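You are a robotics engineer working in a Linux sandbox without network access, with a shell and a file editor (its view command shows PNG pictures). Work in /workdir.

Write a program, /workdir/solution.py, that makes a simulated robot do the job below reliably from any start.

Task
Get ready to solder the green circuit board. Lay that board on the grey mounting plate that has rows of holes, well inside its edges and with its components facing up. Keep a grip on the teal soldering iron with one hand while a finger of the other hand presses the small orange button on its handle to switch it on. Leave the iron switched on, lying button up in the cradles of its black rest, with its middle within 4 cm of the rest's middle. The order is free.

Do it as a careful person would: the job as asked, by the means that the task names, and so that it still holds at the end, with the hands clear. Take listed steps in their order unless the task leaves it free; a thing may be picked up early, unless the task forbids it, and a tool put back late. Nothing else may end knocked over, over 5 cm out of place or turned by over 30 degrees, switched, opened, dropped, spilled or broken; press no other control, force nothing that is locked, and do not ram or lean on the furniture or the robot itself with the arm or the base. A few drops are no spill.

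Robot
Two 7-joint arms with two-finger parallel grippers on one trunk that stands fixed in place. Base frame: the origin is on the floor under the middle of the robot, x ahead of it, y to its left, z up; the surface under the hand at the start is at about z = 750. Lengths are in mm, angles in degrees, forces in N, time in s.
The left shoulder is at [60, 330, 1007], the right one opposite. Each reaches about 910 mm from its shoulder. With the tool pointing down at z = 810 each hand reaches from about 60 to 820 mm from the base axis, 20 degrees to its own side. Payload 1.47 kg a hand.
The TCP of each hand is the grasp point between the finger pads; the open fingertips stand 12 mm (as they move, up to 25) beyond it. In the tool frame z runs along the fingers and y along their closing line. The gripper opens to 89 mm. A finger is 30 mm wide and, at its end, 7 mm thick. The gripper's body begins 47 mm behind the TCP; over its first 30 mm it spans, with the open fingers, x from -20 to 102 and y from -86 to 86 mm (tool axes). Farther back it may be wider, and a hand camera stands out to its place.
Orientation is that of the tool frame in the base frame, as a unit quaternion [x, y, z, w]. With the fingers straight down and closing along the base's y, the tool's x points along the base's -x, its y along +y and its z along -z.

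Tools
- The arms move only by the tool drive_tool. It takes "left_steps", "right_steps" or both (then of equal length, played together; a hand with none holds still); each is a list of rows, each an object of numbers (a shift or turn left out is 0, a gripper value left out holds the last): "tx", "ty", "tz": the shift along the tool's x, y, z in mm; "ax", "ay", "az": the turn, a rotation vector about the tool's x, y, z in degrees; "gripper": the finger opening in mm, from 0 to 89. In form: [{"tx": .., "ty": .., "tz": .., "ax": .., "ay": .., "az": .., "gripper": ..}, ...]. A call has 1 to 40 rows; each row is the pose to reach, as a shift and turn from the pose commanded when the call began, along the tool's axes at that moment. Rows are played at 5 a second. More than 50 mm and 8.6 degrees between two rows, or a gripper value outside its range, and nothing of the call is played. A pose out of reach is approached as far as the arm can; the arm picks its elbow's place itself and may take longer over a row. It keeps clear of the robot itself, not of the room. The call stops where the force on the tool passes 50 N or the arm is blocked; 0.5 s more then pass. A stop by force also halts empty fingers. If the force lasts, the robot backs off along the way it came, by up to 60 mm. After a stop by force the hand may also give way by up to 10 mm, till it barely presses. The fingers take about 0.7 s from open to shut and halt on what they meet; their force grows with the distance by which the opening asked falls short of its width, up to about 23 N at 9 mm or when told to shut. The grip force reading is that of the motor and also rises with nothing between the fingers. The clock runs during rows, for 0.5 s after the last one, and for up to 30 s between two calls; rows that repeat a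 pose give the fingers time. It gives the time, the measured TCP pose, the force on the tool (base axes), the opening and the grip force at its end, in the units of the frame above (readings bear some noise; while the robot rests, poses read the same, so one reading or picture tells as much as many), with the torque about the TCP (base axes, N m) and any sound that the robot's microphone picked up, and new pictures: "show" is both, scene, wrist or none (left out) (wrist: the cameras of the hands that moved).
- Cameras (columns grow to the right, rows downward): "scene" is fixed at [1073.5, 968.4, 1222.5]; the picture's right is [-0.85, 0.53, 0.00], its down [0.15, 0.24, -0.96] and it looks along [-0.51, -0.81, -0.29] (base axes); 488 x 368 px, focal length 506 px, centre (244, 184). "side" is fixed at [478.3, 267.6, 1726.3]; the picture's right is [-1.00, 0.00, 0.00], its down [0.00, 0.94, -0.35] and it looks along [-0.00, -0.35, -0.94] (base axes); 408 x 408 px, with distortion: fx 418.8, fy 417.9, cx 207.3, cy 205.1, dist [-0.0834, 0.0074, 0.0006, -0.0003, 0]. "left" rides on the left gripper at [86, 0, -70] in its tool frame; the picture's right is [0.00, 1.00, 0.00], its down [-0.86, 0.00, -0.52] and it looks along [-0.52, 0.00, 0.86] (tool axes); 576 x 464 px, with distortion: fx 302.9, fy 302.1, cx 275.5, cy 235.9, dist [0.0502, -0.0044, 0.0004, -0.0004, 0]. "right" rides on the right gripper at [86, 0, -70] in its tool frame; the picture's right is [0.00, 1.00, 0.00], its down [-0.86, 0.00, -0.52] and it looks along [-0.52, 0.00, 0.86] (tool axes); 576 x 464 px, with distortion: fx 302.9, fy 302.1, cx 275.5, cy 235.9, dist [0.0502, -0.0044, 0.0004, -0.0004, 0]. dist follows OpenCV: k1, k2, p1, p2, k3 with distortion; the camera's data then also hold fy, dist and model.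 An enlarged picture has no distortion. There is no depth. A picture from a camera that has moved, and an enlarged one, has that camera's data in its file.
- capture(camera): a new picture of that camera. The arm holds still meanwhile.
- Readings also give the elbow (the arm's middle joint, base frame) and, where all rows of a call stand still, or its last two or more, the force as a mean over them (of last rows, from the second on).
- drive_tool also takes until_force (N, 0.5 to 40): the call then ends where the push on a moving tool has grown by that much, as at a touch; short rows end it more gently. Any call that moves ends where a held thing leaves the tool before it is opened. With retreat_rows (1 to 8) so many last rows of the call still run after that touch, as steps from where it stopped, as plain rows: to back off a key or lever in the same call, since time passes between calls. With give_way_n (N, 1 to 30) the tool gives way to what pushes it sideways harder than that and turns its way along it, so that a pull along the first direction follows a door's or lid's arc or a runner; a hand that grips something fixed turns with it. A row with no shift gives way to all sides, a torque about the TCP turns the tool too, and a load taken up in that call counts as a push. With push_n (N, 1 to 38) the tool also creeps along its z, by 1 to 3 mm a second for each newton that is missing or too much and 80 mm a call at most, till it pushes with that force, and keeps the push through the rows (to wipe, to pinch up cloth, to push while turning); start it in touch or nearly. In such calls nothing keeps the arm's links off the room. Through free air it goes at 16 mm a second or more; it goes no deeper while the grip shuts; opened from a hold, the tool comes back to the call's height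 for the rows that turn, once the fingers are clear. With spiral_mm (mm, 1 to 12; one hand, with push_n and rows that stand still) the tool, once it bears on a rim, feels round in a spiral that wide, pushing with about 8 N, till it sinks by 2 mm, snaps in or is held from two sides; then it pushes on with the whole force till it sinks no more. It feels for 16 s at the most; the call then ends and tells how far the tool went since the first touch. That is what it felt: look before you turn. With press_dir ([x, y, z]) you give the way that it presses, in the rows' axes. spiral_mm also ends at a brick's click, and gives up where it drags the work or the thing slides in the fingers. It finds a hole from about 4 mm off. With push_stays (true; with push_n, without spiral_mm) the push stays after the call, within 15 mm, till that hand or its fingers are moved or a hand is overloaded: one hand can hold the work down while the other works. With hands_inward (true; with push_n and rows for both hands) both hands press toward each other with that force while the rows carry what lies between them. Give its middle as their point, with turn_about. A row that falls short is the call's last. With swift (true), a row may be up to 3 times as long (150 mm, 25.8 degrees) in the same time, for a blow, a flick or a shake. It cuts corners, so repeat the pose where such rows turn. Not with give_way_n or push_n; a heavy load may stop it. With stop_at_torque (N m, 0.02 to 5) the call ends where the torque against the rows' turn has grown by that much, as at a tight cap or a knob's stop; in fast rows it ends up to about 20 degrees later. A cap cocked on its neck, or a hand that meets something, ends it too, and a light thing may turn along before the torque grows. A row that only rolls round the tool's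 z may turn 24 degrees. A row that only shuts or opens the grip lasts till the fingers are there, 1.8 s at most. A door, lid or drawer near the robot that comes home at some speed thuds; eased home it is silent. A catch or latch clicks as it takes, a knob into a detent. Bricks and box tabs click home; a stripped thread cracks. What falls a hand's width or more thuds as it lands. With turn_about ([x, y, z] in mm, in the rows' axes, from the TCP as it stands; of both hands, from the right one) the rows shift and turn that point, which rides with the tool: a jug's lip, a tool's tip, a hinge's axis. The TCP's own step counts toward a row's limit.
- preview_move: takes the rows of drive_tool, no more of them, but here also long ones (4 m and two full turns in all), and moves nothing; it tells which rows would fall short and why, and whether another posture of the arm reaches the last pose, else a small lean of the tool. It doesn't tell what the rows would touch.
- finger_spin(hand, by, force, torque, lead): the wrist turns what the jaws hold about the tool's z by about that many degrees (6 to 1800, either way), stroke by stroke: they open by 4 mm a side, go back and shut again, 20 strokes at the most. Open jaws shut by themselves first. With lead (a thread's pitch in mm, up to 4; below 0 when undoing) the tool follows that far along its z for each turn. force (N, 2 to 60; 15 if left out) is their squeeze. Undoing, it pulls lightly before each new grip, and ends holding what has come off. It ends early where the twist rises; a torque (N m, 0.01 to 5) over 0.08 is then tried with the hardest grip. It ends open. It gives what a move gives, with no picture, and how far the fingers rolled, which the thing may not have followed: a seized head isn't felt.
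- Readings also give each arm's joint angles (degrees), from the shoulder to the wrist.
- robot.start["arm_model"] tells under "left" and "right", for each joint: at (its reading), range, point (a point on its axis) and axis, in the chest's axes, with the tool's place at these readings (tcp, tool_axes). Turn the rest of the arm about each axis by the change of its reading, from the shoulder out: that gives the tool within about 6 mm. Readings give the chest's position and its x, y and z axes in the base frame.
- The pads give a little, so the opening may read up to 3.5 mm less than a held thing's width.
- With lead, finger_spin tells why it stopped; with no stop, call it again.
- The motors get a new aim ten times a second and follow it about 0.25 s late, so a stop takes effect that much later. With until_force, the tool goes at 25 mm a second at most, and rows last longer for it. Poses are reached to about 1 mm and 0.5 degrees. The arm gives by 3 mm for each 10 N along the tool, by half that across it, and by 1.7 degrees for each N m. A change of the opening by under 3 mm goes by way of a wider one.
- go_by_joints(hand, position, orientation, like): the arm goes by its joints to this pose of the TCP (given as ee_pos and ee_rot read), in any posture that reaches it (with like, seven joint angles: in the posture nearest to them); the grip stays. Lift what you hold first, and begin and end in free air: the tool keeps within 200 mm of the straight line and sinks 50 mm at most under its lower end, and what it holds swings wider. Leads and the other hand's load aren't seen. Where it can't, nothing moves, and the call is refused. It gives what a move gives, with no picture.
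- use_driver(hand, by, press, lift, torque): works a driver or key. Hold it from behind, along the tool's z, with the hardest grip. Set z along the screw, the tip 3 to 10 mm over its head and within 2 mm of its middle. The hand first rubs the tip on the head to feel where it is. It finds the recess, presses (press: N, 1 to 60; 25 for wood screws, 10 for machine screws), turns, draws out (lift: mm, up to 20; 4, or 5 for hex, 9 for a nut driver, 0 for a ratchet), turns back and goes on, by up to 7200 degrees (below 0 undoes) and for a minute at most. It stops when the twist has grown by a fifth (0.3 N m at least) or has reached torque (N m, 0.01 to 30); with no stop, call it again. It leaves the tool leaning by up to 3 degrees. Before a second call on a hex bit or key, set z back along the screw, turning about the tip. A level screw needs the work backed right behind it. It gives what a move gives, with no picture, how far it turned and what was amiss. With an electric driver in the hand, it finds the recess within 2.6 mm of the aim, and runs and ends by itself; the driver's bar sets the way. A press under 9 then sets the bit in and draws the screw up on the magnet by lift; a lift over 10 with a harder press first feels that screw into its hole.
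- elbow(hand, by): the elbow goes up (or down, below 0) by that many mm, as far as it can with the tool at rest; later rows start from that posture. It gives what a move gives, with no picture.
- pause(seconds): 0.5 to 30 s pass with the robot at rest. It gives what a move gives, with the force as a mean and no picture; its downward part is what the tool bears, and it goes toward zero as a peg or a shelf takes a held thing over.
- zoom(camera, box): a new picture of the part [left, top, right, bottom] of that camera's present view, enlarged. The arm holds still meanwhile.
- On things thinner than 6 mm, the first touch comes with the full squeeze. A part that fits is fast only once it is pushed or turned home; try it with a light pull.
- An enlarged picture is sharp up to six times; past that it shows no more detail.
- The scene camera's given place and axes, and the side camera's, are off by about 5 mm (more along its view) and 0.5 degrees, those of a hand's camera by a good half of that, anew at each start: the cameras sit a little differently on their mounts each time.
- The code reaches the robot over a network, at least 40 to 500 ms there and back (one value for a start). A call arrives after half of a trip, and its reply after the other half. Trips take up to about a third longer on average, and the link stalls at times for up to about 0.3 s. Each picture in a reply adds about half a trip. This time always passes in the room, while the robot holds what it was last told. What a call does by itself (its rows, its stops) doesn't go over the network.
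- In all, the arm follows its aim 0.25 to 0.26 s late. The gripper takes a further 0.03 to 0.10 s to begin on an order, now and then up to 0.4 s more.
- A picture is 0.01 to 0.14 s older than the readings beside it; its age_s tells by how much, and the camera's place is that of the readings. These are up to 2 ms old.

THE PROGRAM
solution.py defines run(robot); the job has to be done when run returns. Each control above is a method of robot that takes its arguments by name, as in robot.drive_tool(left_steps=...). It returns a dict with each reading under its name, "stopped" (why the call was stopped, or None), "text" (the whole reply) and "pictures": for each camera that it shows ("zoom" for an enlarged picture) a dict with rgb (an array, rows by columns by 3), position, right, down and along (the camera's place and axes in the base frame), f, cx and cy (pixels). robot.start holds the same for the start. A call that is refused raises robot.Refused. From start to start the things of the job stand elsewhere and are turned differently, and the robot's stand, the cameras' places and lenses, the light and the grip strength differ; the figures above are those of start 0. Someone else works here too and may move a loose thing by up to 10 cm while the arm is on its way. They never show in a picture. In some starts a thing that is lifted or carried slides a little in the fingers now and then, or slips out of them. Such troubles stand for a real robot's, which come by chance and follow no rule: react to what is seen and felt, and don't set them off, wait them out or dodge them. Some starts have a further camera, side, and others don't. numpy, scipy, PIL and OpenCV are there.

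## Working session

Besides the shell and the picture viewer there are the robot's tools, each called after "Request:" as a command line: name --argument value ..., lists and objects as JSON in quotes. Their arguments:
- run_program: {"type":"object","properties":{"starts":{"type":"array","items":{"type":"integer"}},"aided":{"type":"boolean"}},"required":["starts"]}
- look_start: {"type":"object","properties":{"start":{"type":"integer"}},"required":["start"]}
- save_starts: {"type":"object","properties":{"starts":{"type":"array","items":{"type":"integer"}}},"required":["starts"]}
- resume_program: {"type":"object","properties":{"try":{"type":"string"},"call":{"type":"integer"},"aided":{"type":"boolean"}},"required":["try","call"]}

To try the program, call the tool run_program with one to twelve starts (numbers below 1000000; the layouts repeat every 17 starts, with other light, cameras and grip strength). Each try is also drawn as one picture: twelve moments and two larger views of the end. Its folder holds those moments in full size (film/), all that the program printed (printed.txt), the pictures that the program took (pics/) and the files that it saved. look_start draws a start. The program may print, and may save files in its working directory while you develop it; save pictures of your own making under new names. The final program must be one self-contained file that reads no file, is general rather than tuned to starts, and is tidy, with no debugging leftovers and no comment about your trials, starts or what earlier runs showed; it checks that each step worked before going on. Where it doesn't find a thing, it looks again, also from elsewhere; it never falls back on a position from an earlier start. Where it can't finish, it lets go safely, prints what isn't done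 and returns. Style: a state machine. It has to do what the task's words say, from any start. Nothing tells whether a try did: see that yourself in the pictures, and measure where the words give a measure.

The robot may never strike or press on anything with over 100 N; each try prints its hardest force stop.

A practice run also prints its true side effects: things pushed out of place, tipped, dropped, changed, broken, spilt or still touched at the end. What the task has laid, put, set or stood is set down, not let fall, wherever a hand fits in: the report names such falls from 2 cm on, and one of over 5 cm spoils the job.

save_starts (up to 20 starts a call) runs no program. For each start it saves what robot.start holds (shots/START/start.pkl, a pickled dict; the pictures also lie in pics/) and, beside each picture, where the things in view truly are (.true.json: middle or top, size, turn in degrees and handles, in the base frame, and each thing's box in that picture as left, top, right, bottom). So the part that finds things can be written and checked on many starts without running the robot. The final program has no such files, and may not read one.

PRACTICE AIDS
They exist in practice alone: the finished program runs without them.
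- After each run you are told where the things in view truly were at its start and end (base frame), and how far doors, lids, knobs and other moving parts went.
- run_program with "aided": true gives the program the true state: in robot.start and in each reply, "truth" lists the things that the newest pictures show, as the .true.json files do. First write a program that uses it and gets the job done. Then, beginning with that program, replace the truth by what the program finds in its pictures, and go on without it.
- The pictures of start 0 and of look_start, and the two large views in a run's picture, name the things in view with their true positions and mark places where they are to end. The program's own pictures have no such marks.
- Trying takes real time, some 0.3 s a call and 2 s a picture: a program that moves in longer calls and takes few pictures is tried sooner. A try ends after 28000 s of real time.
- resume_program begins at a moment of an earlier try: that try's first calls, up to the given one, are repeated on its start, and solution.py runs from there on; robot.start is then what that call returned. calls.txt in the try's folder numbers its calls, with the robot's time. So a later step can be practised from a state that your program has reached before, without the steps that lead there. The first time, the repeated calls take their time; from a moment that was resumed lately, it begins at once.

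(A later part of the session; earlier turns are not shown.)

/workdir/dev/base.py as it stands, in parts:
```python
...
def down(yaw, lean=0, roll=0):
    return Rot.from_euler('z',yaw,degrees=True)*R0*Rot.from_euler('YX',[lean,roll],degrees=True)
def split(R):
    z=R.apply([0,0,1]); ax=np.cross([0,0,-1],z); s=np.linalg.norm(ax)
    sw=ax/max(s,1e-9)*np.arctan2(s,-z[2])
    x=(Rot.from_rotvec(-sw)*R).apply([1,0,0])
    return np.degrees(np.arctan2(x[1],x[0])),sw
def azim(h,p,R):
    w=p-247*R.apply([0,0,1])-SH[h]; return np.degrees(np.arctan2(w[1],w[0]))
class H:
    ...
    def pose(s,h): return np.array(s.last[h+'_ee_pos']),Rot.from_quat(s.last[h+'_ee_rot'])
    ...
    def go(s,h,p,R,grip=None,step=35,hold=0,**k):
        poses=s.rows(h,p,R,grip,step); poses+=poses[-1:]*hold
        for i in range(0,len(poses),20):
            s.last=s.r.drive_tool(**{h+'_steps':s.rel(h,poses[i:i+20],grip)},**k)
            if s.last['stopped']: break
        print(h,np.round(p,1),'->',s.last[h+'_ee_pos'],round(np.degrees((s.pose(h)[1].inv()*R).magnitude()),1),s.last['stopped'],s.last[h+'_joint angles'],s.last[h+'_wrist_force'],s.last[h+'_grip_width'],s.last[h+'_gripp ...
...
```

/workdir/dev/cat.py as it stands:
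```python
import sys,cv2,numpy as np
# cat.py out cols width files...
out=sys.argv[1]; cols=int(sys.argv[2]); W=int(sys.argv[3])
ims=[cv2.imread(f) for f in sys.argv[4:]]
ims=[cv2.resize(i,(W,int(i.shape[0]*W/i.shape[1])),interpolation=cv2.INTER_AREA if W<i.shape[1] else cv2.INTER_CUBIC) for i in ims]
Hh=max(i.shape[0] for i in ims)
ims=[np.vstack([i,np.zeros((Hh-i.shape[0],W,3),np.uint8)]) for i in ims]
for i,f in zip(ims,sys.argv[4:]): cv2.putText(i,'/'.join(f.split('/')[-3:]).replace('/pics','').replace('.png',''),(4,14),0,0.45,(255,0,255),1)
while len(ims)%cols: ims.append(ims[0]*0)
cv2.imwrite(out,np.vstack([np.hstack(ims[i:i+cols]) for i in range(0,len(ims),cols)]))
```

View /workdir/dev/v.png

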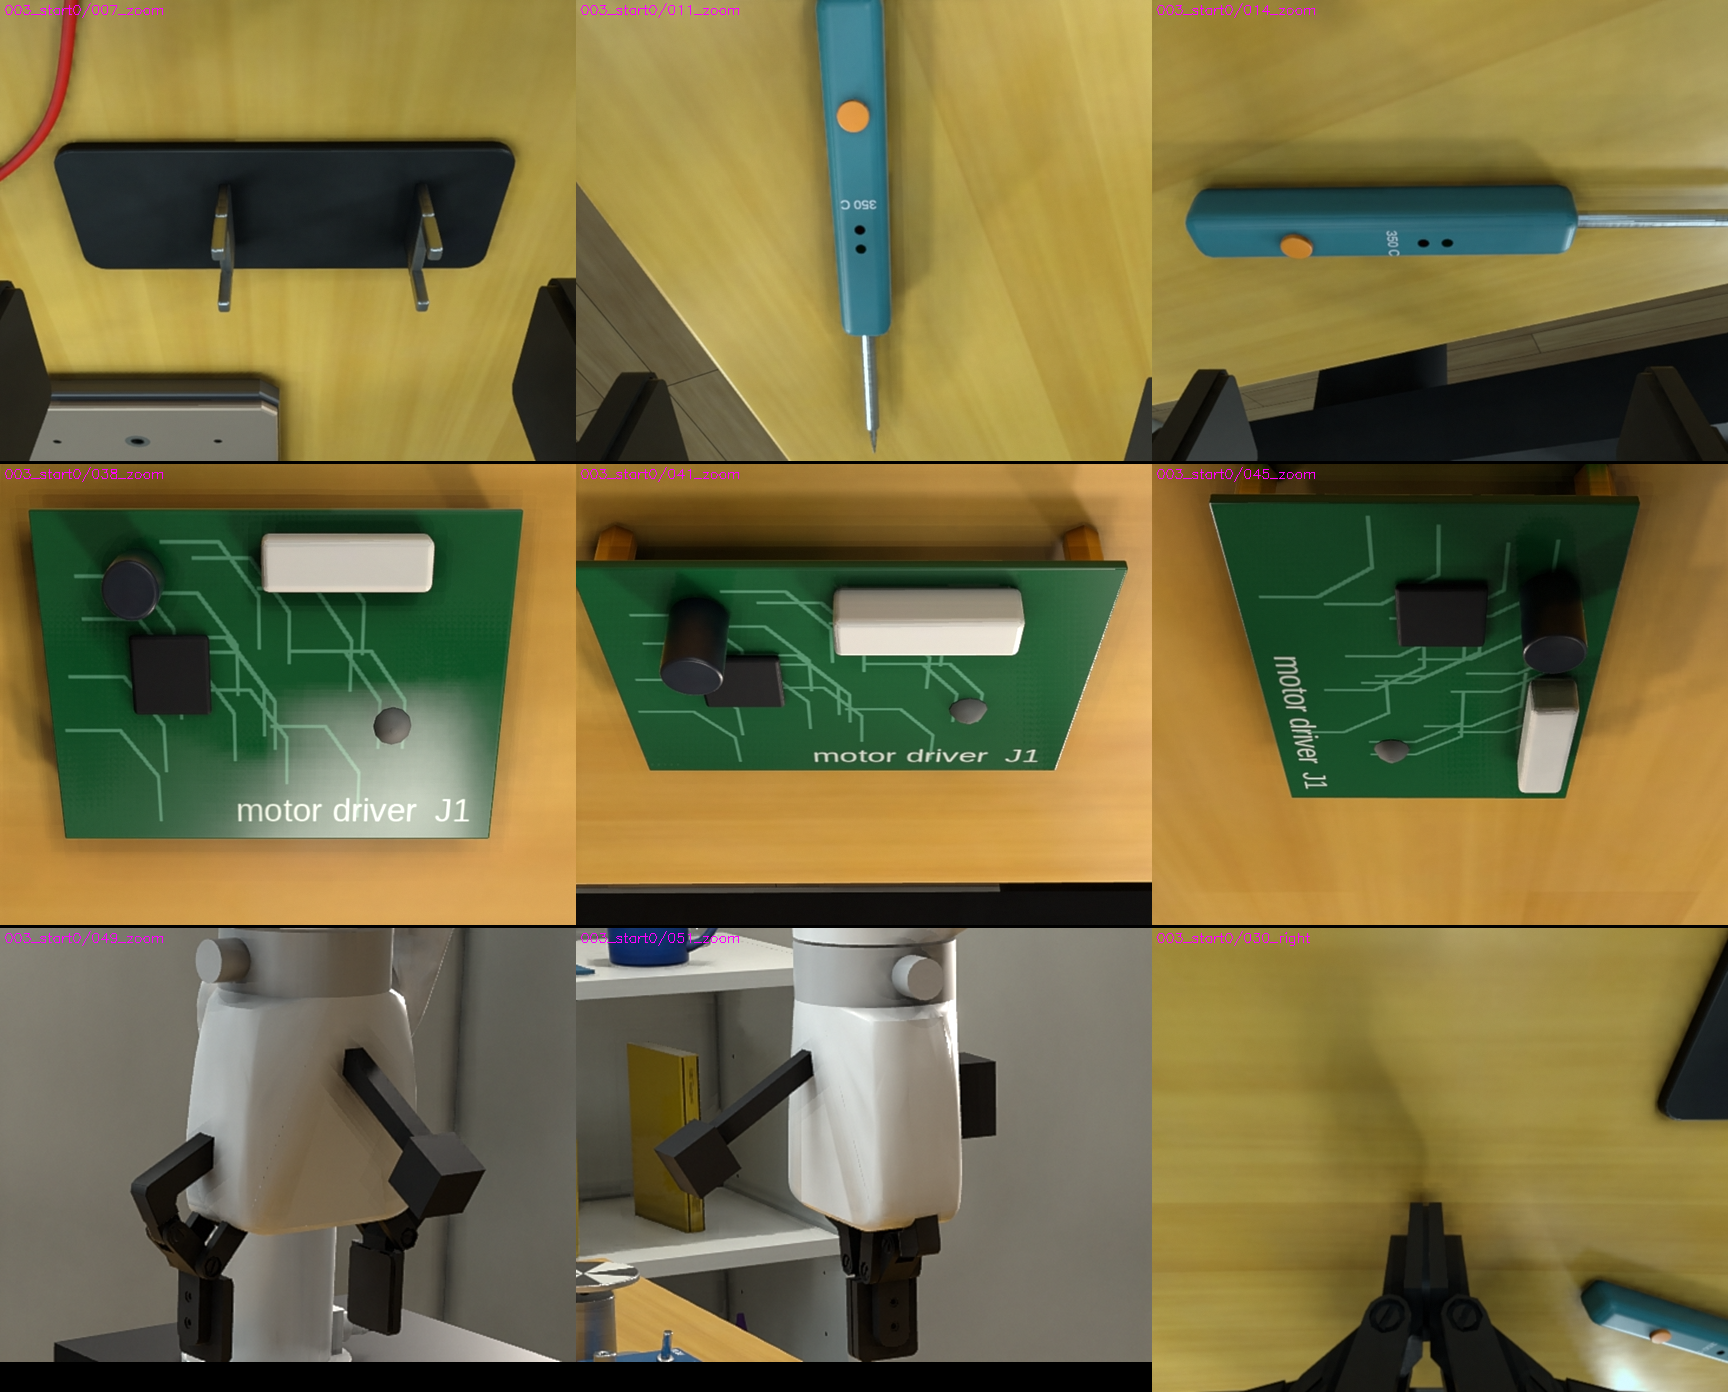

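```bash
cd /workdir; cat > dev/pics.py <<'E'
import json,cv2,numpy as np
def load(p):
    p=p.replace('.png','')
    d=json.load(open(p+'.json')); d={k:(np.array(v) if isinstance(v,list) else v) for k,v in d.items()}
    d['rgb']=cv2.imread(p+'.png')[:,:,::-1].copy(); return d
def ray(pic,u,v):
    if 'dist' in pic:
        K=np.array([[pic['f'],0,pic['cx']],[0,pic['fy'],pic['cy']],[0,0,1]])
        x,y=cv2.undistortPoints(np.array([[[u,v]]],float),K,pic['dist'])[0,0]
    else: x,y=(u-pic['cx'])/pic['f'],(v-pic['cy'])/pic['f']
    return pic['along']+x*pic['right']+y*pic['down']
def at(pic,u,v,z):
    r=ray(pic,u,v); return np.round(pic['position']+r*(z-pic['position'][2])/r[2],1)
E
cat > dev/m1.py <<'E'
from pics import *
p=load('runs/002_start0/pics/003_zoom')
print('posts',[at(p,u,v,784) for u,v in[(238,102),(333,102),(246,309),(323,309)]])
print('post edges',[at(p,u,v,784) for u,v in[(228,102),(248,102),(323,102),(343,102)]])
print('bars',[at(p,u,v,770) for u,v in[(285,97),(285,291)]], 'base',[at(p,u,v,754) for u,v in[(285,387),(215,370),(354,370)]])
p=load('runs/003_start0/pics/007_zoom')
print('posts',[at(p,u,v,784) for u,v in[(218,255),(224,307),(436,255),(422,307)]],[at(p,u,v,754) for u,v in[(58,165),(513,165),(285,147),(285,267)]])
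p=load('runs/003_start0/pics/014_zoom')
c=np.array([418,-267]); a=np.array([np.sin(np.radians(158)),-np.cos(np.radians(158))])
for n,u,v,z in[('rear',1188,222,762),('btn',1296,246,770),('btnL',1281,246,770),('btnR',1312,246,770),('led1',1423,243,768),('led2',1447,243,768),('front',1577,225,762)]:
    q=at(p,u-1152,v,z); print(n,q,round((q[:2]-c)@a,1))
p=load('runs/003_start0/pics/011_zoom')
for n,u,v,z in[('btn',853,116,770),('led1',860,230,768),('led2',861,249,768),('front',866,334,766),('tip',874,452,759),('l',830,200,764),('r',886,200,764)]:
    q=at(p,u-576,v,z); print(n,q,round((q[:2]-c)@a,1))
p=load('runs/003_start0/pics/038_zoom')
for z in (756,758,760): print(z,[at(p,u,v-463,z) for u,v in[(29,510),(522,510),(489,838),(66,838)]])
p=load('runs/003_start0/pics/041_zoom')
for z in (756,758,760): print(z,[at(p,u-576,v-463,z) for u,v in[(1127,570),(1056,769),(650,769)]])
E
PYTHONPATH=dev python3 dev/m1.py
```

```text
Traceback (most recent call last):
  File "/workdir/dev/m1.py", line 1, in <module>
    from pics import *
  File "/workdir/dev/pics.py", line 1, in <module>
    import json,cv2,numpy as np
ModuleNotFoundError: No module named 'cv2'
```

```bash
cd /workdir; echo $PYTHONPATH; python3 dev/m1.py
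```

```text
posts [array([ 576.7, -224.3,  784. ]), array([ 576.7, -198. ,  784. ]), array([ 641.3, -224.4,  784. ]), array([ 641.4, -198.4,  784. ])]
post edges [array([ 576.6, -227. ,  784. ]), array([ 576.7, -221.5,  784. ]), array([ 576.7, -200.7,  784. ]), array([ 576.7, -195.2,  784. ])]
bars [array([ 577.1, -211.2,  770. ]), array([ 641.4, -211.2,  770. ])] base [array([ 695.8, -211.1,  754. ]), array([ 686.8, -241.1,  754. ]), array([ 686.8, -181.6,  754. ])]
posts [array([ 641.1, -222.1,  784. ]), array([ 641. , -196.2,  784. ]), array([ 576.1, -222.1,  784. ]), array([ 576.6, -196.2,  784. ])] [array([ 694.9, -231.4,  754. ]), array([ 547.1, -231.3,  754. ]), array([ 621.1, -239. ,  754. ]), array([ 621.2, -179.6,  754. ])]
rear [ 453.9 -180.   762. ] 94.1
btn [ 439.6 -210.2  770. ] 60.8
btnL [ 441.2 -206.1  770. ] 65.2
btnR [ 437.8 -214.5  770. ] 56.1
led1 [ 424.7 -244.1  768. ] 23.7
led2 [ 422.1 -250.7  768. ] 16.6
front [ 408.6 -287.6  762. ] -22.6
btn [ 438.9 -212.9  770. ] 58.0
led1 [ 425.1 -247.7  768. ] 20.6
led2 [ 422.6 -254.1  768. ] 13.7
front [ 409.1 -288.   766. ] -22.8
tip [ 383.2 -353.1  759. ] -92.9
l [ 419.7 -236.2  764. ] 29.2
r [ 436.  -242.8  764. ] 29.2
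756 [array([463.9, 212.8, 756. ]), array([463.4, 141.1, 756. ]), array([412. , 141.3, 756. ]), array([412.6, 213.2, 756. ])]
758 [array([464.2, 212.3, 758. ]), array([463.6, 141.5, 758. ]), array([412.9, 141.7, 758. ]), array([413.5, 212.7, 758. ])]
760 [array([464.5, 211.9, 760. ]), array([463.9, 141.9, 760. ]), array([413.8, 142.1, 760. ]), array([414.3, 212.3, 760. ])]
756 [array([460.4, 140.3, 756. ]), array([408.5, 140.5, 756. ]), array([409.1, 214. , 756. ])]
758 [array([462.5, 141.1, 758. ]), array([411.9, 141.4, 758. ]), array([412.5, 213. , 758. ])]
760 [array([464.6, 142. , 760. ]), array([415.3, 142.2, 760. ]), array([416. , 212.1, 760. ])]
```

```bash
cd /workdir; cat >> dev/base.py <<'E'
def truth(r,name,key='centre'):
    return [t for t in r['truth'] if t['name']==name and key in t][0]
def u(a): return np.array([np.cos(np.radians(a)),np.sin(np.radians(a)),0])
Z=np.array([0,0,1.])
E
cat dev/base.py > solution.py; cat >> solution.py <<'E'
def run(robot):
    h=H(robot); S=robot.start
    b=truth(S,'circuit board'); pl=truth(S,'mounting plate','top'); ir=truth(S,'soldering iron'); rs=truth(S,'iron rest','top')
    h.go('right',[400,-400,980],down(0),hold=1)
    B=np.array(b['centre']); B[2]=750; az=azim('left',B,down(0)); yaw=az+(b['yaw']-az+90)%180-90
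    R=down(yaw,18); zt=R.apply([0,0,1])
    G=B+Z*(2+15*np.sin(np.radians(18)))-zt*23
    h.go('left',G+Z*200,R,hold=1,show='wrist')
    h.go('left',G+Z*60-u(yaw)*30,R,hold=1,show='wrist')
    h.go('left',G+Z*25,R,68,hold=1)
    h.go('left',G,R,step=5,hold=1,until_force=4)
    h.go('left',G,R,0,hold=4,show='wrist')
    h.go('left',G+Z*38,R,step=10,hold=1,show='wrist')
    P=np.array(pl['top']); R2=down(azim('left',P,down(0)),18); G2=P+Z*(2+15*np.sin(np.radians(18)))-R2.apply([0,0,1])*23
    h.go('left',G2+Z*22,R2,step=20,hold=1,show='wrist')
    h.go('left',G2-Z*5,R2,step=2,hold=1,until_force=2.5)
    p,_=h.pose('left')
    h.go('left',p,R2,68,hold=3)
    h.go('left',p+Z*50,R2,hold=1,show='wrist')
    h.go('left',p+Z*150-u(-20)*80,R2,89,hold=1,show='wrist')
    h.go('left',[400,400,950],down(0),0,hold=1)
    I=np.array(ir['centre']); I[2]=750; yaw=ir['yaw']+90; R=down(yaw); G=I-u(yaw)*12+Z*27
    h.go('right',G+Z*70-u(yaw)*30,R,hold=1,show='wrist')
    h.go('right',G+Z*30,R,45,hold=1)
    h.go('right',G,R,step=5,hold=1,until_force=4)
    h.go('right',G,R,0,hold=4,show='wrist')
    h.go('right',G+Z*38,R,step=10,hold=1,show='wrist')
    W=np.array([460,-40,815.]); yaw=-60
    h.go('right',W,down(yaw),step=20,hold=2,show='wrist')
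    p,R=h.pose('right'); btn=p+R.apply([-47.5,0,7])
    for roll in (40,-40):
        Rp=down(yaw+90,0,roll)
        if Rp.apply([0,0,1])@u(yaw)>0: break
    sy=np.sign(Rp.apply([0,1,0])[2]); edge=np.array([0,-sy*6,24]); print('roll',roll,edge)
    T=btn-Rp.apply(edge)
    h.go('left',T+Z*40-u(yaw)*60,Rp,hold=2,show='wrist')
    h.go('left',T+Z*15-u(yaw)*20,Rp,step=10,hold=2,show='wrist')
    h.go('left',T+Z*6,Rp,step=5,hold=2,show='wrist')
    h.z('scene',btn+Z*60,60)
    for i in range(14):
        r=h.go('left',T+Z*(3-i*0.7),Rp,hold=3)
        print(r['right_wrist_force'],r['right_wrist_torque'],r['right_ee_pos'],[l for l in r['text'].split('\n') if 'sound' in l or 'click' in l or 'mean' in l])
        if r['left_wrist_force'][2]>6 or r['left_wrist_force'][2]<-6: break
    robot.capture(camera='right'); robot.capture(camera='left')
    h.go('left',T+Z*15,Rp,step=5,hold=2,show='wrist'); robot.capture(camera='right')
    h.go('left',T+Z*60-u(yaw)*100,Rp,hold=2)
    h.go('left',[400,400,950],down(0),hold=1)
    C=np.array(rs['top']); G=C+u(0)*9+Z*27
    h.go('right',G+Z*24-u(0)*110,down(0),step=20,hold=2,show='wrist')
    h.go('right',G+Z*24-u(0)*60,down(0),step=20,hold=2,show='wrist')
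    h.go('right',G+Z*24,down(0),step=20,hold=2,show='wrist')
    for i in range(4): h.go('right',G+Z*20,down(0),hold=2)
    h.go('right',G-Z*4,down(0),step=2,hold=1,until_force=3,show='wrist')
    p,R=h.pose('right')
    h.go('right',p,R,45,hold=3)
    h.go('right',p+Z*60,R,hold=1,show='wrist')
    h.go('right',p+Z*100-u(0)*60,R,89,hold=1,show='wrist')
E
```

```text
(no output)
```

Request:
run_program --starts '[0]' --aided true

```text
start 0: the program ran to its end; ended at 82 s after 45 calls; force stops 0; side effects: none; picture: runs/004_start0/film.png
truly, at the start (base frame, mm): circuit board middle [438.0, 175.0, 760.0], turned -90.0 degrees; mounting plate top [726.0, 53.0, 766.0], turned -90.0 degrees; soldering iron middle [418.0, -267.0, 759.0], turned 158.0 degrees; soldering iron button middle [440.0, -212.0, 769.0], slid to -0.0 (shut 0.0, open 2.0); iron rest top [608.0, -210.0, 770.0], turned -90.0 degrees; iron rest middle [620.0, -210.0, 767.0], turned -90.0 degrees; nut middle [475.0, -465.0, 754.0], turned -90.0 degrees; washer middle [520.0, -470.0, 751.0], turned -90.0 degrees; bolt middle [400.0, -470.0, 759.0], turned -10.0 degrees; upper door latch middle [829.0, -315.0, 934.0], turned to 0.0 degrees (shut 0.0, open 90.0); nut middle [485.0, -495.0, 754.0], turned -70.0 degrees; washer middle [540.0, -500.0, 751.0], turned -90.0 degrees; bolt middle [390.0, -505.0, 759.0], turned 7.0 degrees; mounting plate middle [726.0, 53.0, 758.0], turned -90.0 degrees; supply lead middle [670.0, -482.0, 753.0]; supply lead middle [711.0, -467.0, 753.0]
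truly, at the end (base frame, mm): circuit board middle [430.0, 264.0, 760.0], turned -84.0 degrees; mounting plate top [726.0, 53.0, 766.0], turned -90.0 degrees; soldering iron middle [629.0, -210.0, 786.0], turned -90.0 degrees; soldering iron button middle [569.0, -217.0, 794.0], slid to -0.0 (shut 0.0, open 2.0); iron rest top [608.0, -210.0, 770.0], turned -90.0 degrees; iron rest middle [620.0, -210.0, 767.0], turned -90.0 degrees; barrel plug middle [793.0, -153.0, 755.0], turned -100.0 degrees; upper door latch middle [829.0, -315.0, 934.0], turned to 0.0 degrees (shut 0.0, open 90.0); washer middle [520.0, -470.0, 751.0], turned -90.0 degrees; nut middle [475.0, -465.0, 754.0], turned -90.0 degrees; lower door latch middle [829.0, -315.0, 781.0], turned to -0.0 degrees (shut 0.0, open 90.0); washer middle [540.0, -500.0, 751.0], turned -90.0 degrees; supply lead middle [670.0, -482.0, 753.0]; supply lead middle [711.0, -467.0, 753.0]; bolt middle [400.0, -470.0, 759.0], turned -10.0 degrees; mounting plate middle [726.0, 53.0, 758.0], turned -90.0 degrees
truly, parts that move: soldering iron button slides from 0 (shut) to 2 (open) mm: -0 at the start, -0 to -0 on the way, -0 at the end; upper door latch turns from 0 (shut) to 90 (open) degrees: 0 at the start, 0 to 0 on the way, 0 at the end; test disc turns from 0 (shut) to 360 (open) degrees: -0 at the start, -0 to -0 on the way, -0 at the end; right alt key slides from 0 (shut) to 4 (open) mm: -0 at the start, -0 to -0 on the way, -0 at the end; space key slides from 0 (shut) to 4 (open) mm: -0 at the start, -0 to -0 on the way, -0 at the end; system key slides from 0 (shut) to 4 (open) mm: -0 at the start, -0 to -0 on the way, -0 at the end; menu key slides from 0 (shut) to 4 (open) mm: -0 at the start,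 -0 to -0 on the way, -0 at the end; letter m key slides from 0 (shut) to 4 (open) mm: -0 at the start, -0 to -0 on the way, -0 at the end
 834.4] 0.3 None [147.5, -30.1, -103.5, 148.8, 38.5, -18.7, 20.9] [-5.0, 9.7, 5.3] 0.2 18.4
[5.0, -10.1, -6.3] [0.58, 0.3, 0.06] [464.8, -49.5, 812.6] ['left_mean force: [-4.93, 10.02, 5.61]', 'right_mean force: [5.13, -10.32, -6.48]']
left [432.8   9.4 833. ] -> [432.7, 9.3, 833.4] 0.1 None [148.0, -31.0, -103.9, 148.8, 38.1, -19.8, 21.0] [-5.3, 9.6, 6.4] 0.2 18.2
[5.7, -10.3, -6.6] [0.54, 0.3, -0.03] [465.0, -49.9, 811.8] ['left_mean force: [-5.68, 10.74, 6.91]', 'right_mean force: [5.66, -10.54, -7.42]']
left [432.8   9.4 846.4] -> [431.8, 11.6, 840.5] 0.9 None [146.2, -27.6, -101.9, 148.9, 39.8, -16.8, 21.9] [-2.7, 9.9, -4.9] 0.2 18.3
left [382.8  96.  891.4] -> [384.3, 88.4, 896.7] 0.9 None [75.8, -26.3, -39.5, 164.4, 40.1, 0.0, 23.1] [0.3, 0.8, -1.0] 0.2 18.8
left [400 400 950] -> [400.0, 403.4, 950.0] 0.3 None [20.3, -26.4, -29.6, 141.9, -14.4, 62.1, 0.0] [0.0, 0.6, 0.9] 0.2 18.3
right [ 507. -210.  821.] -> [505.8, -209.1, 820.3] 0.3 None [4.4, 11.6, 10.8, 129.6, -3.4, 38.9, 17.4] [-0.1, 0.4, -0.3] 18.1 22.8
right [ 557. -210.  821.] -> [557.2, -210.4, 820.3] 0.4 None [4.5, 19.6, 9.6, 117.8, -5.2, 43.1, 17.5] [0.1, 0.5, -0.5] 18.1 23.2
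right [ 617. -210.  821.] -> [616.0, -210.1, 820.8] 0.3 None [4.4, 28.8, 8.7, 103.5, -5.6, 48.0, 16.1] [0.2, 0.9, -1.3] 18.1 22.5
right [ 617. -210.  817.] -> [617.1, -209.7, 817.8] 0.4 None [4.4, 29.3, 8.8, 103.3, -5.7, 47.7, 15.7] [0.0, -0.1, -1.5] 18.1 23.1
right [ 617. -210.  817.] -> [617.6, -210.6, 817.7] 0.3 None [4.4, 29.6, 8.7, 102.8, -5.7, 48.3, 15.9] [-0.2, 0.1, -0.8] 18.1 22.7
right [ 617. -210.  817.] -> [617.4, -210.6, 816.0] 0.4 None [4.4, 29.7, 8.7, 102.8, -5.7, 48.1, 15.9] [0.1, -0.3, -0.5] 18.1 23.0
right [ 617. -210.  817.] -> [616.5, -210.0, 816.8] 0.4 None [4.7, 29.3, 8.5, 103.5, -6.0, 47.6, 16.3] [-0.8, 0.7, -1.0] 18.1 23.3
right [ 617. -210.  793.] -> [616.6, -208.2, 811.6] 0.3 stopped in row 5 (right hand): the force on the tool changed by as much as was asked; the commanded pose now lies on the row's line, as far along as the tool got [4.8, 29.8, 8.6, 103.7, -6.0, 46.6, 16.3] [1.3, 0.5, -1.1] 18.1 22.8
right [ 616.6 -208.2  811.6] -> [616.5, -208.0, 811.6] 0.0 None [4.8, 29.8, 8.6, 103.7, -6.0, 46.6, 16.3] [0.6, -0.2, -0.2] 45.0 0.2
right [ 616.6 -208.2  871.6] -> [616.9, -210.2, 870.9] 0.1 None [4.2, 24.5, 9.1, 101.2, -4.7, 54.3, 15.2] [0.7, 0.5, 0.0] 45.0 0.1
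right [ 556.6 -208.2  911.6] -> [555.4, -208.5, 912.0] 0.1 None [4.1, 10.9, 10.3, 113.2, -2.4, 56.0, 15.6] [0.8, 0.5, -0.5] 88.9 0.0
```

```bash
cd /workdir; head -42 runs/004_start0/printed.txt | cut -c1-260 | sed 's/stopped in row.*tool got/STOP/'; ls runs/004_start0/pics/*.png | xargs -n1 basename | tr '\n' ' '; python3 dev/cat.py dev/v.png 5 380 $(ls runs/004_start0/pics/*.png | tail -n +5)
```

```text
right [ 400 -400  980] -> [399.3, -401.1, 981.6] 0.4 None [22.8, -29.0, -30.1, 138.0, -15.0, 68.0, 1.7] [-0.5, 0.0, -0.6] 88.8 0.0
left [438.  182.1 978.5] -> [438.9, 182.1, 978.8] 0.1 None [14.2, -15.8, -1.4, 133.6, 19.9, 59.5, -86.7] [-0.5, 0.4, 0.8] 88.7 0.0
left [438.  212.1 838.5] -> [437.9, 211.0, 837.2] 0.1 None [14.9, -2.5, -3.9, 145.0, 29.4, 37.7, -102.5] [0.7, -0.5, -0.1] 88.7 0.1
left [438.  182.1 803.5] -> [436.9, 182.9, 802.6] 0.2 None [17.5, 3.9, -1.1, 144.9, 35.2, 31.0, -104.1] [-0.5, 0.5, 0.3] 68.0 0.1
left [438.  182.1 778.5] -> [437.7, 182.9, 780.2] 0.2 None [17.2, 7.9, -0.2, 144.5, 39.3, 27.8, -108.1] [-0.2, 0.8, -0.4] 68.0 0.1
left [438.  182.1 778.5] -> [438.1, 181.3, 778.6] 0.3 None [17.2, 8.2, 0.1, 144.5, 40.2, 27.2, -108.8] [0.2, 0.2, 0.5] 0.0 18.1
left [438.  182.1 816.5] -> [438.4, 182.4, 817.4] 0.3 None [17.1, 1.5, -1.2, 144.7, 33.3, 32.9, -102.3] [0.0, 0.5, 0.1] 0.0 18.2
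left [719.4  55.7 816.5] -> [718.8, 56.2, 814.9] 0.3 None [36.5, 47.5, -18.5, 81.2, 21.1, 36.4, -11.7] [-0.5, 0.9, 0.3] 0.0 17.8
left [719.4  55.7 789.5] -> [720.5, 57.1, 793.9] 0.3 STOP [35.7, 49.7, -17.5, 80.8, 21.5, 34.4, -12.1] 
left [720.5  57.1 793.9] -> [720.8, 57.1, 794.3] 0.4 None [35.1, 49.8, -17.0, 80.5, 21.6, 34.8, -12.8] [1.0, -0.6, 0.1] 68.7 0.0
left [720.5  57.1 843.9] -> [719.7, 58.2, 843.7] 0.5 None [35.7, 44.7, -18.1, 80.9, 19.9, 38.9, -11.8] [0.2, 0.9, -0.4] 68.7 0.1
left [645.3  84.5 943.9] -> [643.9, 84.3, 942.1] 0.1 None [43.1, 22.0, -23.0, 100.3, 12.4, 41.8, -7.6] [-0.5, -0.3, 0.8] 88.7 0.0
left [400 400 950] -> [404.4, 397.8, 953.6] 0.3 None [27.4, -27.4, -34.8, 140.6, -16.9, 63.4, 3.6] [-0.2, -0.3, -0.1] 0.2 18.2
right [ 433.7 -228.1  847. ] -> [434.2, -229.1, 846.3] 0.4 None [16.3, -4.1, -1.2, 143.6, -0.1, 40.9, 127.1] [-0.4, 1.0, 0.5] 88.8 0.1
right [ 422.5 -255.9  807. ] -> [422.0, -255.4, 808.5] 0.2 None [14.5, -1.9, -2.8, 149.1, -0.5, 32.7, 124.1] [0.2, -0.2, 0.0] 45.5 0.2
right [ 422.5 -255.9  777. ] -> [421.6, -255.8, 776.1] 0.3 None [14.4, 3.8, -2.8, 150.1, 0.8, 25.7, 122.9] [0.7, 0.1, 0.1] 45.5 0.0
right [ 422.5 -255.9  777. ] -> [423.4, -255.3, 777.4] 0.1 None [14.5, 3.9, -2.8, 149.5, 0.2, 26.5, 123.5] [-0.1, 0.4, 0.8] 18.1 22.6
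right [ 422.5 -255.9  815. ] -> [423.1, -254.8, 814.0] 0.3 None [14.5, -2.4, -2.8, 148.3, 0.0, 34.4, 123.7] [-0.3, -0.5, -1.7] 18.1 23.3
right [460. -40. 815.] -> [461.9, -41.1, 816.3] 0.3 None [26.0, 17.3, 10.0, 122.2, -5.0, 40.7, 99.3] [-0.4, -0.8, -1.3] 18.1 22.9
roll -40 [ 0. -6. 24.]
left [402.8  61.4 871.4] -> [398.8, 61.2, 868.3] 0.5 None [109.6, -24.8, -69.3, 159.9, 41.5, -10.9, 20.8] [0.1, -0.2, -0.3] 0.2 18.1
left [422.8  26.7 846.4] -> [424.5, 26.8, 847.1] 0.3 None [137.0, -28.5, -94.8, 152.5, 38.1, -16.9, 21.4] [-0.2, -0.5, -0.4] 0.2 18.1
left [432.8   9.4 837.4] -> [432.5, 11.6, 838.0] 0.9 None [145.8, -31.5, -102.0, 149.7, 37.4, -20.6, 21.0] [-3.6, 6.8, 5.1] 0.2 18.0
left [432.8   9.4 834.4] -> [432.6, 10.4, 835.6] 0.7 None [146.9, -31.4, -102.9, 149.3, 37.8, -20.4, 21.1] [-5.0, 8.7, 5.7] 0.2 18.2
[5.0, -9.2, -7.3] [0.41, 0.25, -0.01] [464.5, -48.7, 812.2] ['left_mean force: [-4.54, 9.21, 5.84]', 'right_mean force: [4.78, -9.09, -6.49]']
left [432.8   9.4 833.7] -> [432.4, 10.3, 834.4] 0.3 None [147.5, -30.1, -103.5, 148.8, 38.5, -18.7, 20.9] [-5.0, 9.7, 5.3] 0.2 18.4
[5.0, -10.1, -6.3] [0.58, 0.3, 0.06] [464.8, -49.5, 812.6] ['left_mean force: [-4.93, 10.02, 5.61]', 'right_mean force: [5.13, -10.32, -6.48]']
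left [432.8   9.4 833. ] -> [432.7, 9.3, 833.4] 0.1 None [148.0, -31.0, -103.9, 148.8, 38.1, -19.8, 21.0] [-5.3, 9.6, 6.4] 0.2 18.2
[5.7, -10.3, -6.6] [0.54, 0.3, -0.03] [465.0, -49.9, 811.8] ['left_mean force: [-5.68, 10.74, 6.91]', 'right_mean force: [5.66, -10.54, -7.42]']
left [432.8   9.4 846.4] -> [431.8, 11.6, 840.5] 0.9 None [146.2, -27.6, -101.9, 148.9, 39.8, -16.8, 21.9] [-2.7, 9.9, -4.9] 0.2 18.3
left [382.8  96.  891.4] -> [384.3, 88.4, 896.7] 0.9 None [75.8, -26.3, -39.5, 164.4, 40.1, 0.0, 23.1] [0.3, 0.8, -1.0] 0.2 18.8
left [400 400 950] -> [400.0, 403.4, 950.0] 0.3 None [20.3, -26.4, -29.6, 141.9, -14.4, 62.1, 0.0] [0.0, 0.6, 0.9] 0.2 18.3
right [ 507. -210.  821.] -> [505.8, -209.1, 820.3] 0.3 None [4.4, 11.6, 10.8, 129.6, -3.4, 38.9, 17.4] [-0.1, 0.4, -0.3] 18.1 22.8
right [ 557. -210.  821.] -> [557.2, -210.4, 820.3] 0.4 None [4.5, 19.6, 9.6, 117.8, -5.2, 43.1, 17.5] [0.1, 0.5, -0.5] 18.1 23.2
right [ 617. -210.  821.] -> [616.0, -210.1, 820.8] 0.3 None [4.4, 28.8, 8.7, 103.5, -5.6, 48.0, 16.1] [0.2, 0.9, -1.3] 18.1 22.5
right [ 617. -210.  817.] -> [617.1, -209.7, 817.8] 0.4 None [4.4, 29.3, 8.8, 103.3, -5.7, 47.7, 15.7] [0.0, -0.1, -1.5] 18.1 23.1
right [ 617. -210.  817.] -> [617.6, -210.6, 817.7] 0.3 None [4.4, 29.6, 8.7, 102.8, -5.7, 48.3, 15.9] [-0.2, 0.1, -0.8] 18.1 22.7
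right [ 617. -210.  817.] -> [617.4, -210.6, 816.0] 0.4 None [4.4, 29.7, 8.7, 102.8, -5.7, 48.1, 15.9] [0.1, -0.3, -0.5] 18.1 23.0
right [ 617. -210.  817.] -> [616.5, -210.0, 816.8] 0.4 None [4.7, 29.3, 8.5, 103.5, -6.0, 47.6, 16.3] [-0.8, 0.7, -1.0] 18.1 23.3
right [ 617. -210.  793.] -> [616.6, -208.2, 811.6] 0.3 STOP [4.8, 29.8, 8.6, 103.7, -6.0, 46.6, 16.3] 
right [ 616.6 -208.2  811.6] -> [616.5, -208.0, 811.6] 0.0 None [4.8, 29.8, 8.6, 103.7, -6.0, 46.6, 16.3] [0.6, -0.2, -0.2] 45.0 0.2
right [ 616.6 -208.2  871.6] -> [616.9, -210.2, 870.9] 0.1 None [4.2, 24.5, 9.1, 101.2, -4.7, 54.3, 15.2] [0.7, 0.5, 0.0] 45.0 0.1
000_left.png 000_right.png 000_scene.png 000_side.png 004_left.png 005_left.png 009_left.png 010_left.png 012_left.png 016_left.png 017_left.png 020_right.png 024_right.png 025_right.png 027_right.png 028_left.png 030_left.png 031_left.png 032_scene.png 033_zoom.png 037_right.png 038_left.png 039_left.png 041_right.png 044_right.png 046_right.png 047_right.png 053_right.png 056_right.png 057_right.png 
```

View /workdir/dev/v.png

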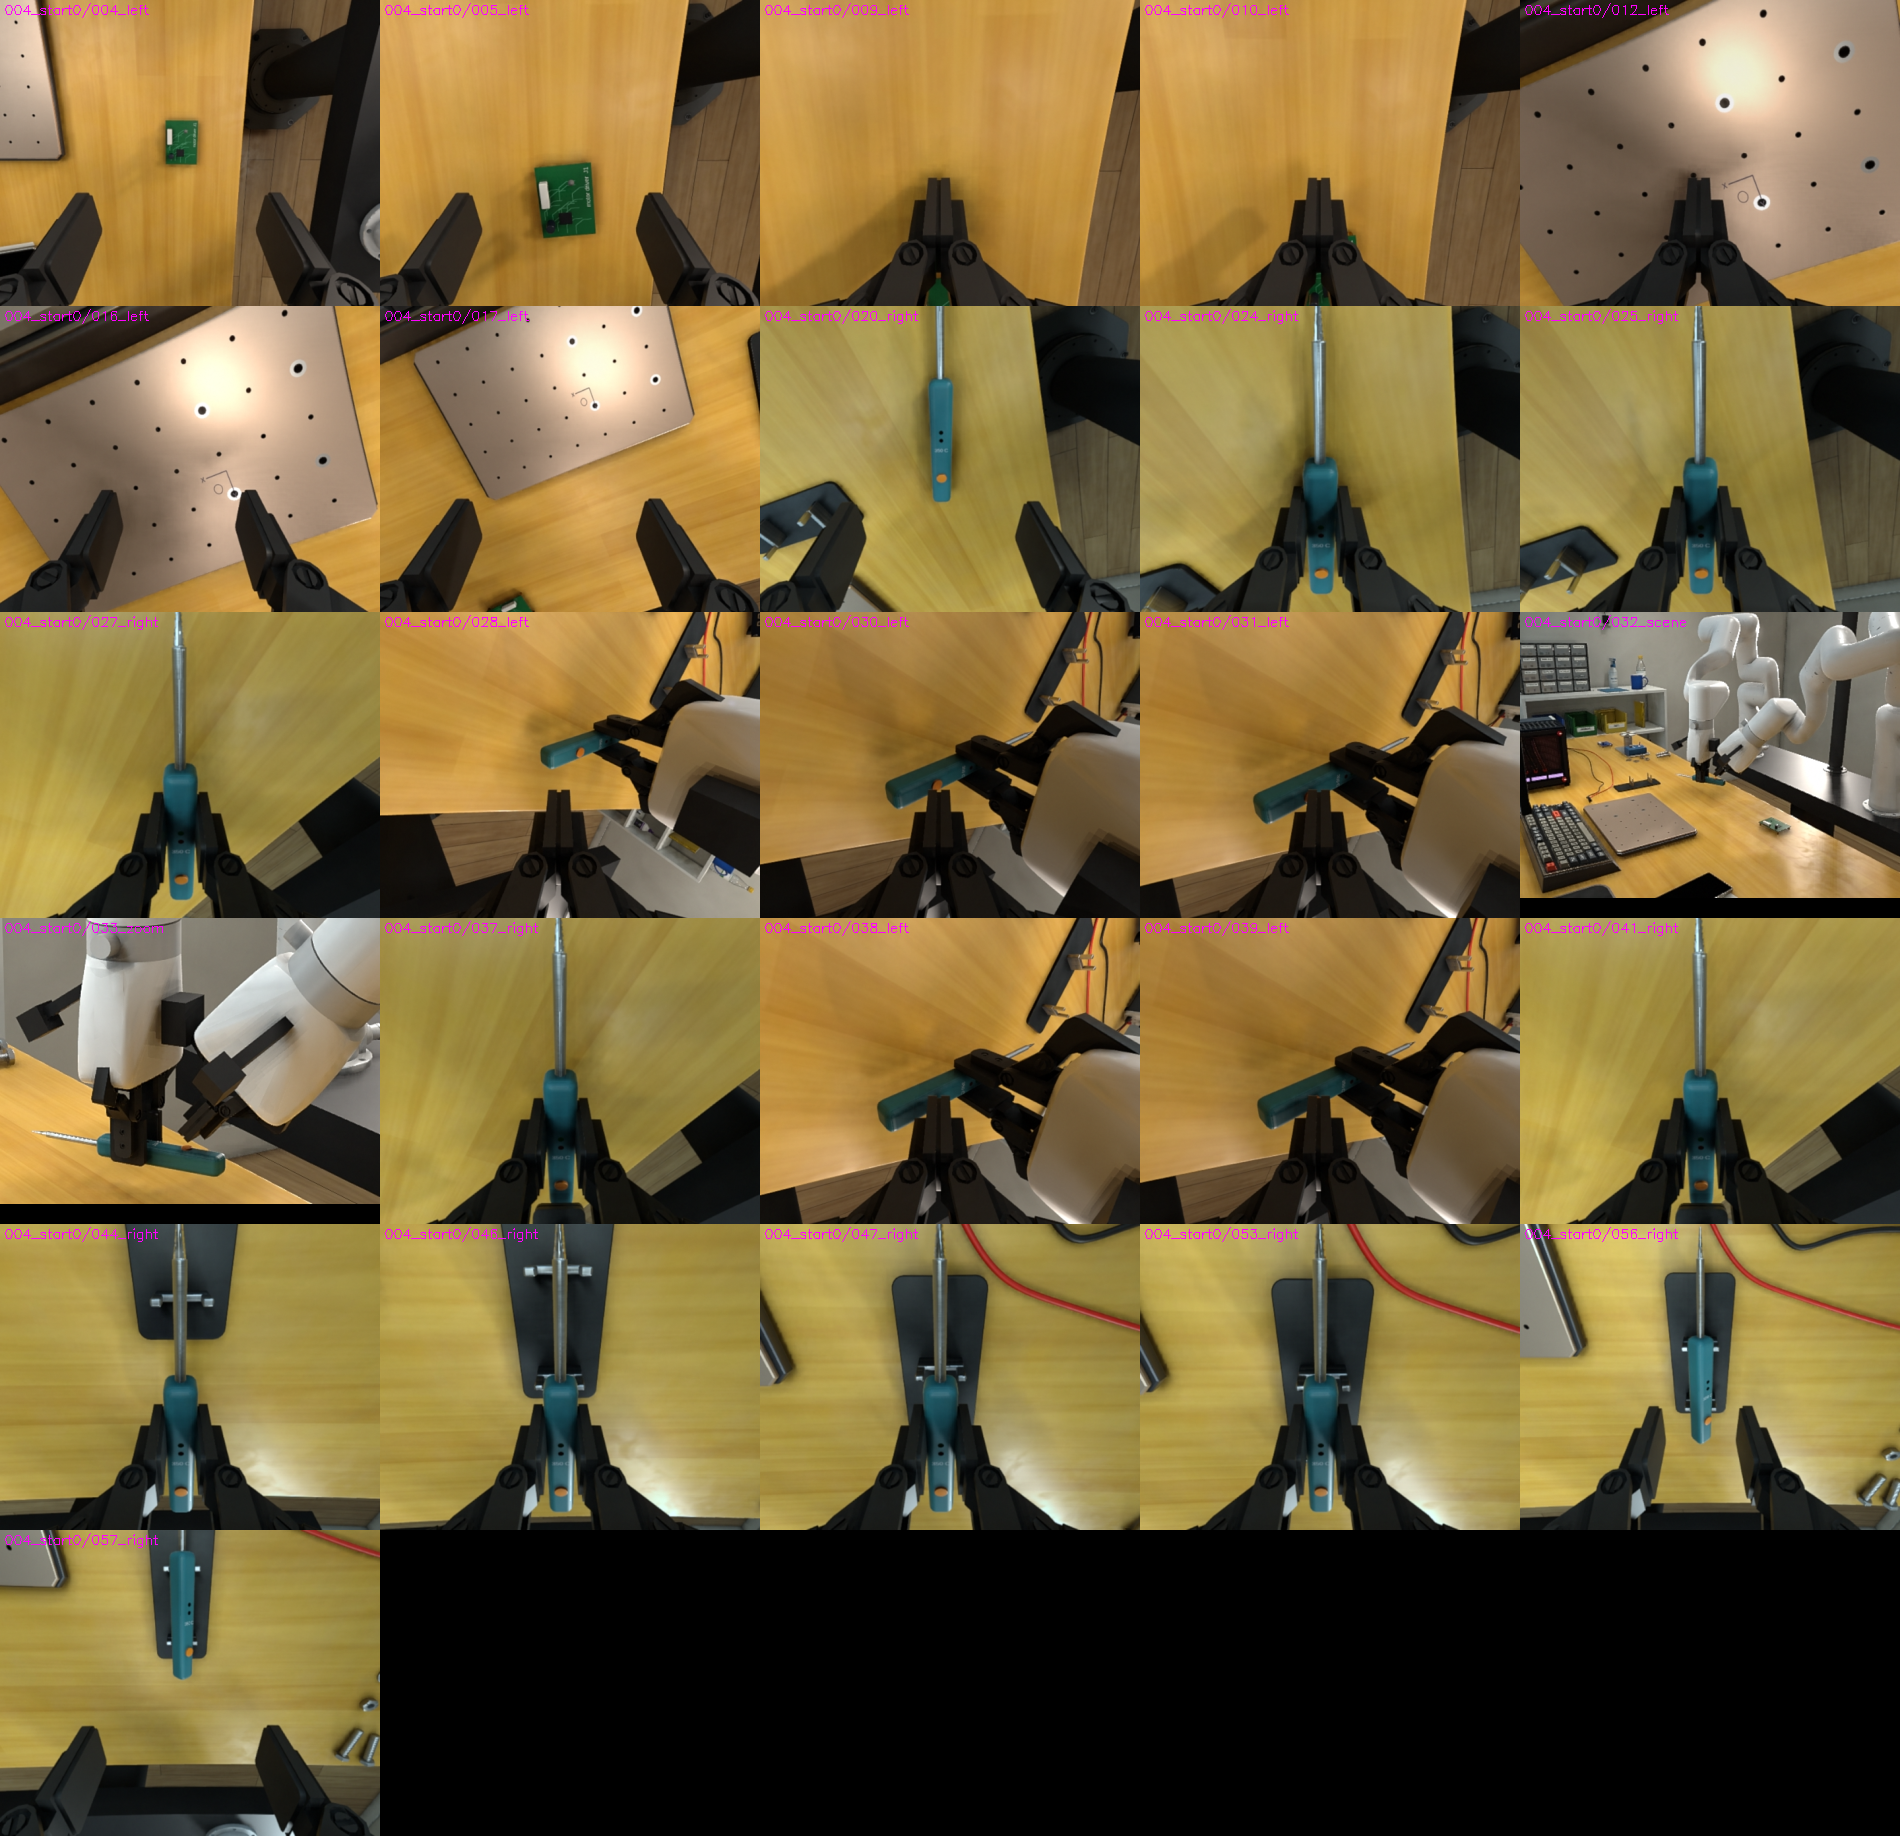

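```bash
cd /workdir; cat dev/base.py > solution.py; cat >> solution.py <<'E'
def run(robot):
    h=H(robot); S=robot.start
    ir=truth(S,'soldering iron'); rs=truth(S,'iron rest','top')
    h.go('left',[400,400,950],down(0),0,hold=1)
    h.go('right',[450,-300,900],down(0),hold=3)
    for d in (0.2,0.5,1,3,10):
        out=[]; p0=h.pose('right')[0]
        for i in range(10):
            s=1 if i%2==0 else -1
            h.last=robot.drive_tool(right_steps=[{'tz':s*d}]*3)
            e=h.pose('right')[0]-p0+Z*d*(s>0); out.append(np.round(e,1).tolist())
        print(d,out)
    I=np.array(ir['centre']); I[2]=750; yaw=ir['yaw']+90; L=-8; R=down(yaw,L); G=I-u(yaw)*9+Z*4-R.apply([0,0,25])
    h.go('right',G+Z*30,R,45,hold=1)
    h.go('right',G,R,step=5,hold=1,until_force=4)
    h.go('right',G,R,0,hold=4,show='wrist')
    p,R=h.pose('right'); bl=R.inv().apply(I-u(yaw)*59.5+Z*20-p); print('button in tool',bl)
    h.go('right',G+Z*38,R,step=10,hold=1)
    W=np.array([460,-80,817.]); yaw=-90
    h.go('right',W,down(yaw,L),step=20,hold=2)
    p,R=h.pose('right'); btn=p+R.apply(bl)
    Rp=down(yaw+90,0,-48)
    edge=np.array([0,-6,24]); T=btn-Rp.apply(edge)
    h.go('left',T+Z*40-u(yaw)*60,Rp,hold=2,show='wrist')
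    h.go('left',T+Z*15-u(yaw)*20,Rp,step=10,hold=2,show='wrist')
    h.go('left',T+Z*6,Rp,step=5,hold=2,show='wrist')
    h.z('scene',btn+Z*60,60)
    for i in range(14):
        r=h.go('left',T+Z*(2-i*0.7),Rp,hold=3)
        print(r['right_wrist_torque'],r['right_ee_pos'],[l for l in r['text'].split('\n') if 'sound' in l or 'click' in l or 'mean' in l])
        if abs(r['left_mean force'][2])>6: break
    robot.capture(camera='right'); robot.capture(camera='left')
    h.go('left',T+Z*8-u(yaw)*5,Rp,step=5,hold=2,show='wrist'); robot.capture(camera='right')
    h.go('left',T+Z*60-u(yaw)*100,Rp,hold=2)
    h.go('left',[400,400,950],down(0),hold=1)
    R=down(0,L); C=np.array(rs['top']); G=C+u(0)*9+Z*4-R.apply([0,0,25])
    h.go('right',G+Z*24-u(0)*60,R,step=20,hold=2,show='wrist')
    for dy in (-3,-2.5,-2,-1.5,-1,1,1.5,2,2.5,3,0):
        h.go('right',G+Z*18+u(90)*dy,R,step=10,hold=2)
        r=h.go('right',G-Z*3+u(90)*dy,R,step=1.2,until_force=2)
        print(r['right_wrist_torque'])
    p,R=h.pose('right')
    h.go('right',p,R,45,hold=3)
    h.go('right',p+Z*60,R,hold=1,show='wrist')
    h.go('right',p+Z*100-u(0)*60,R,89,hold=1,show='wrist')
E
```

```text
(no output)
```

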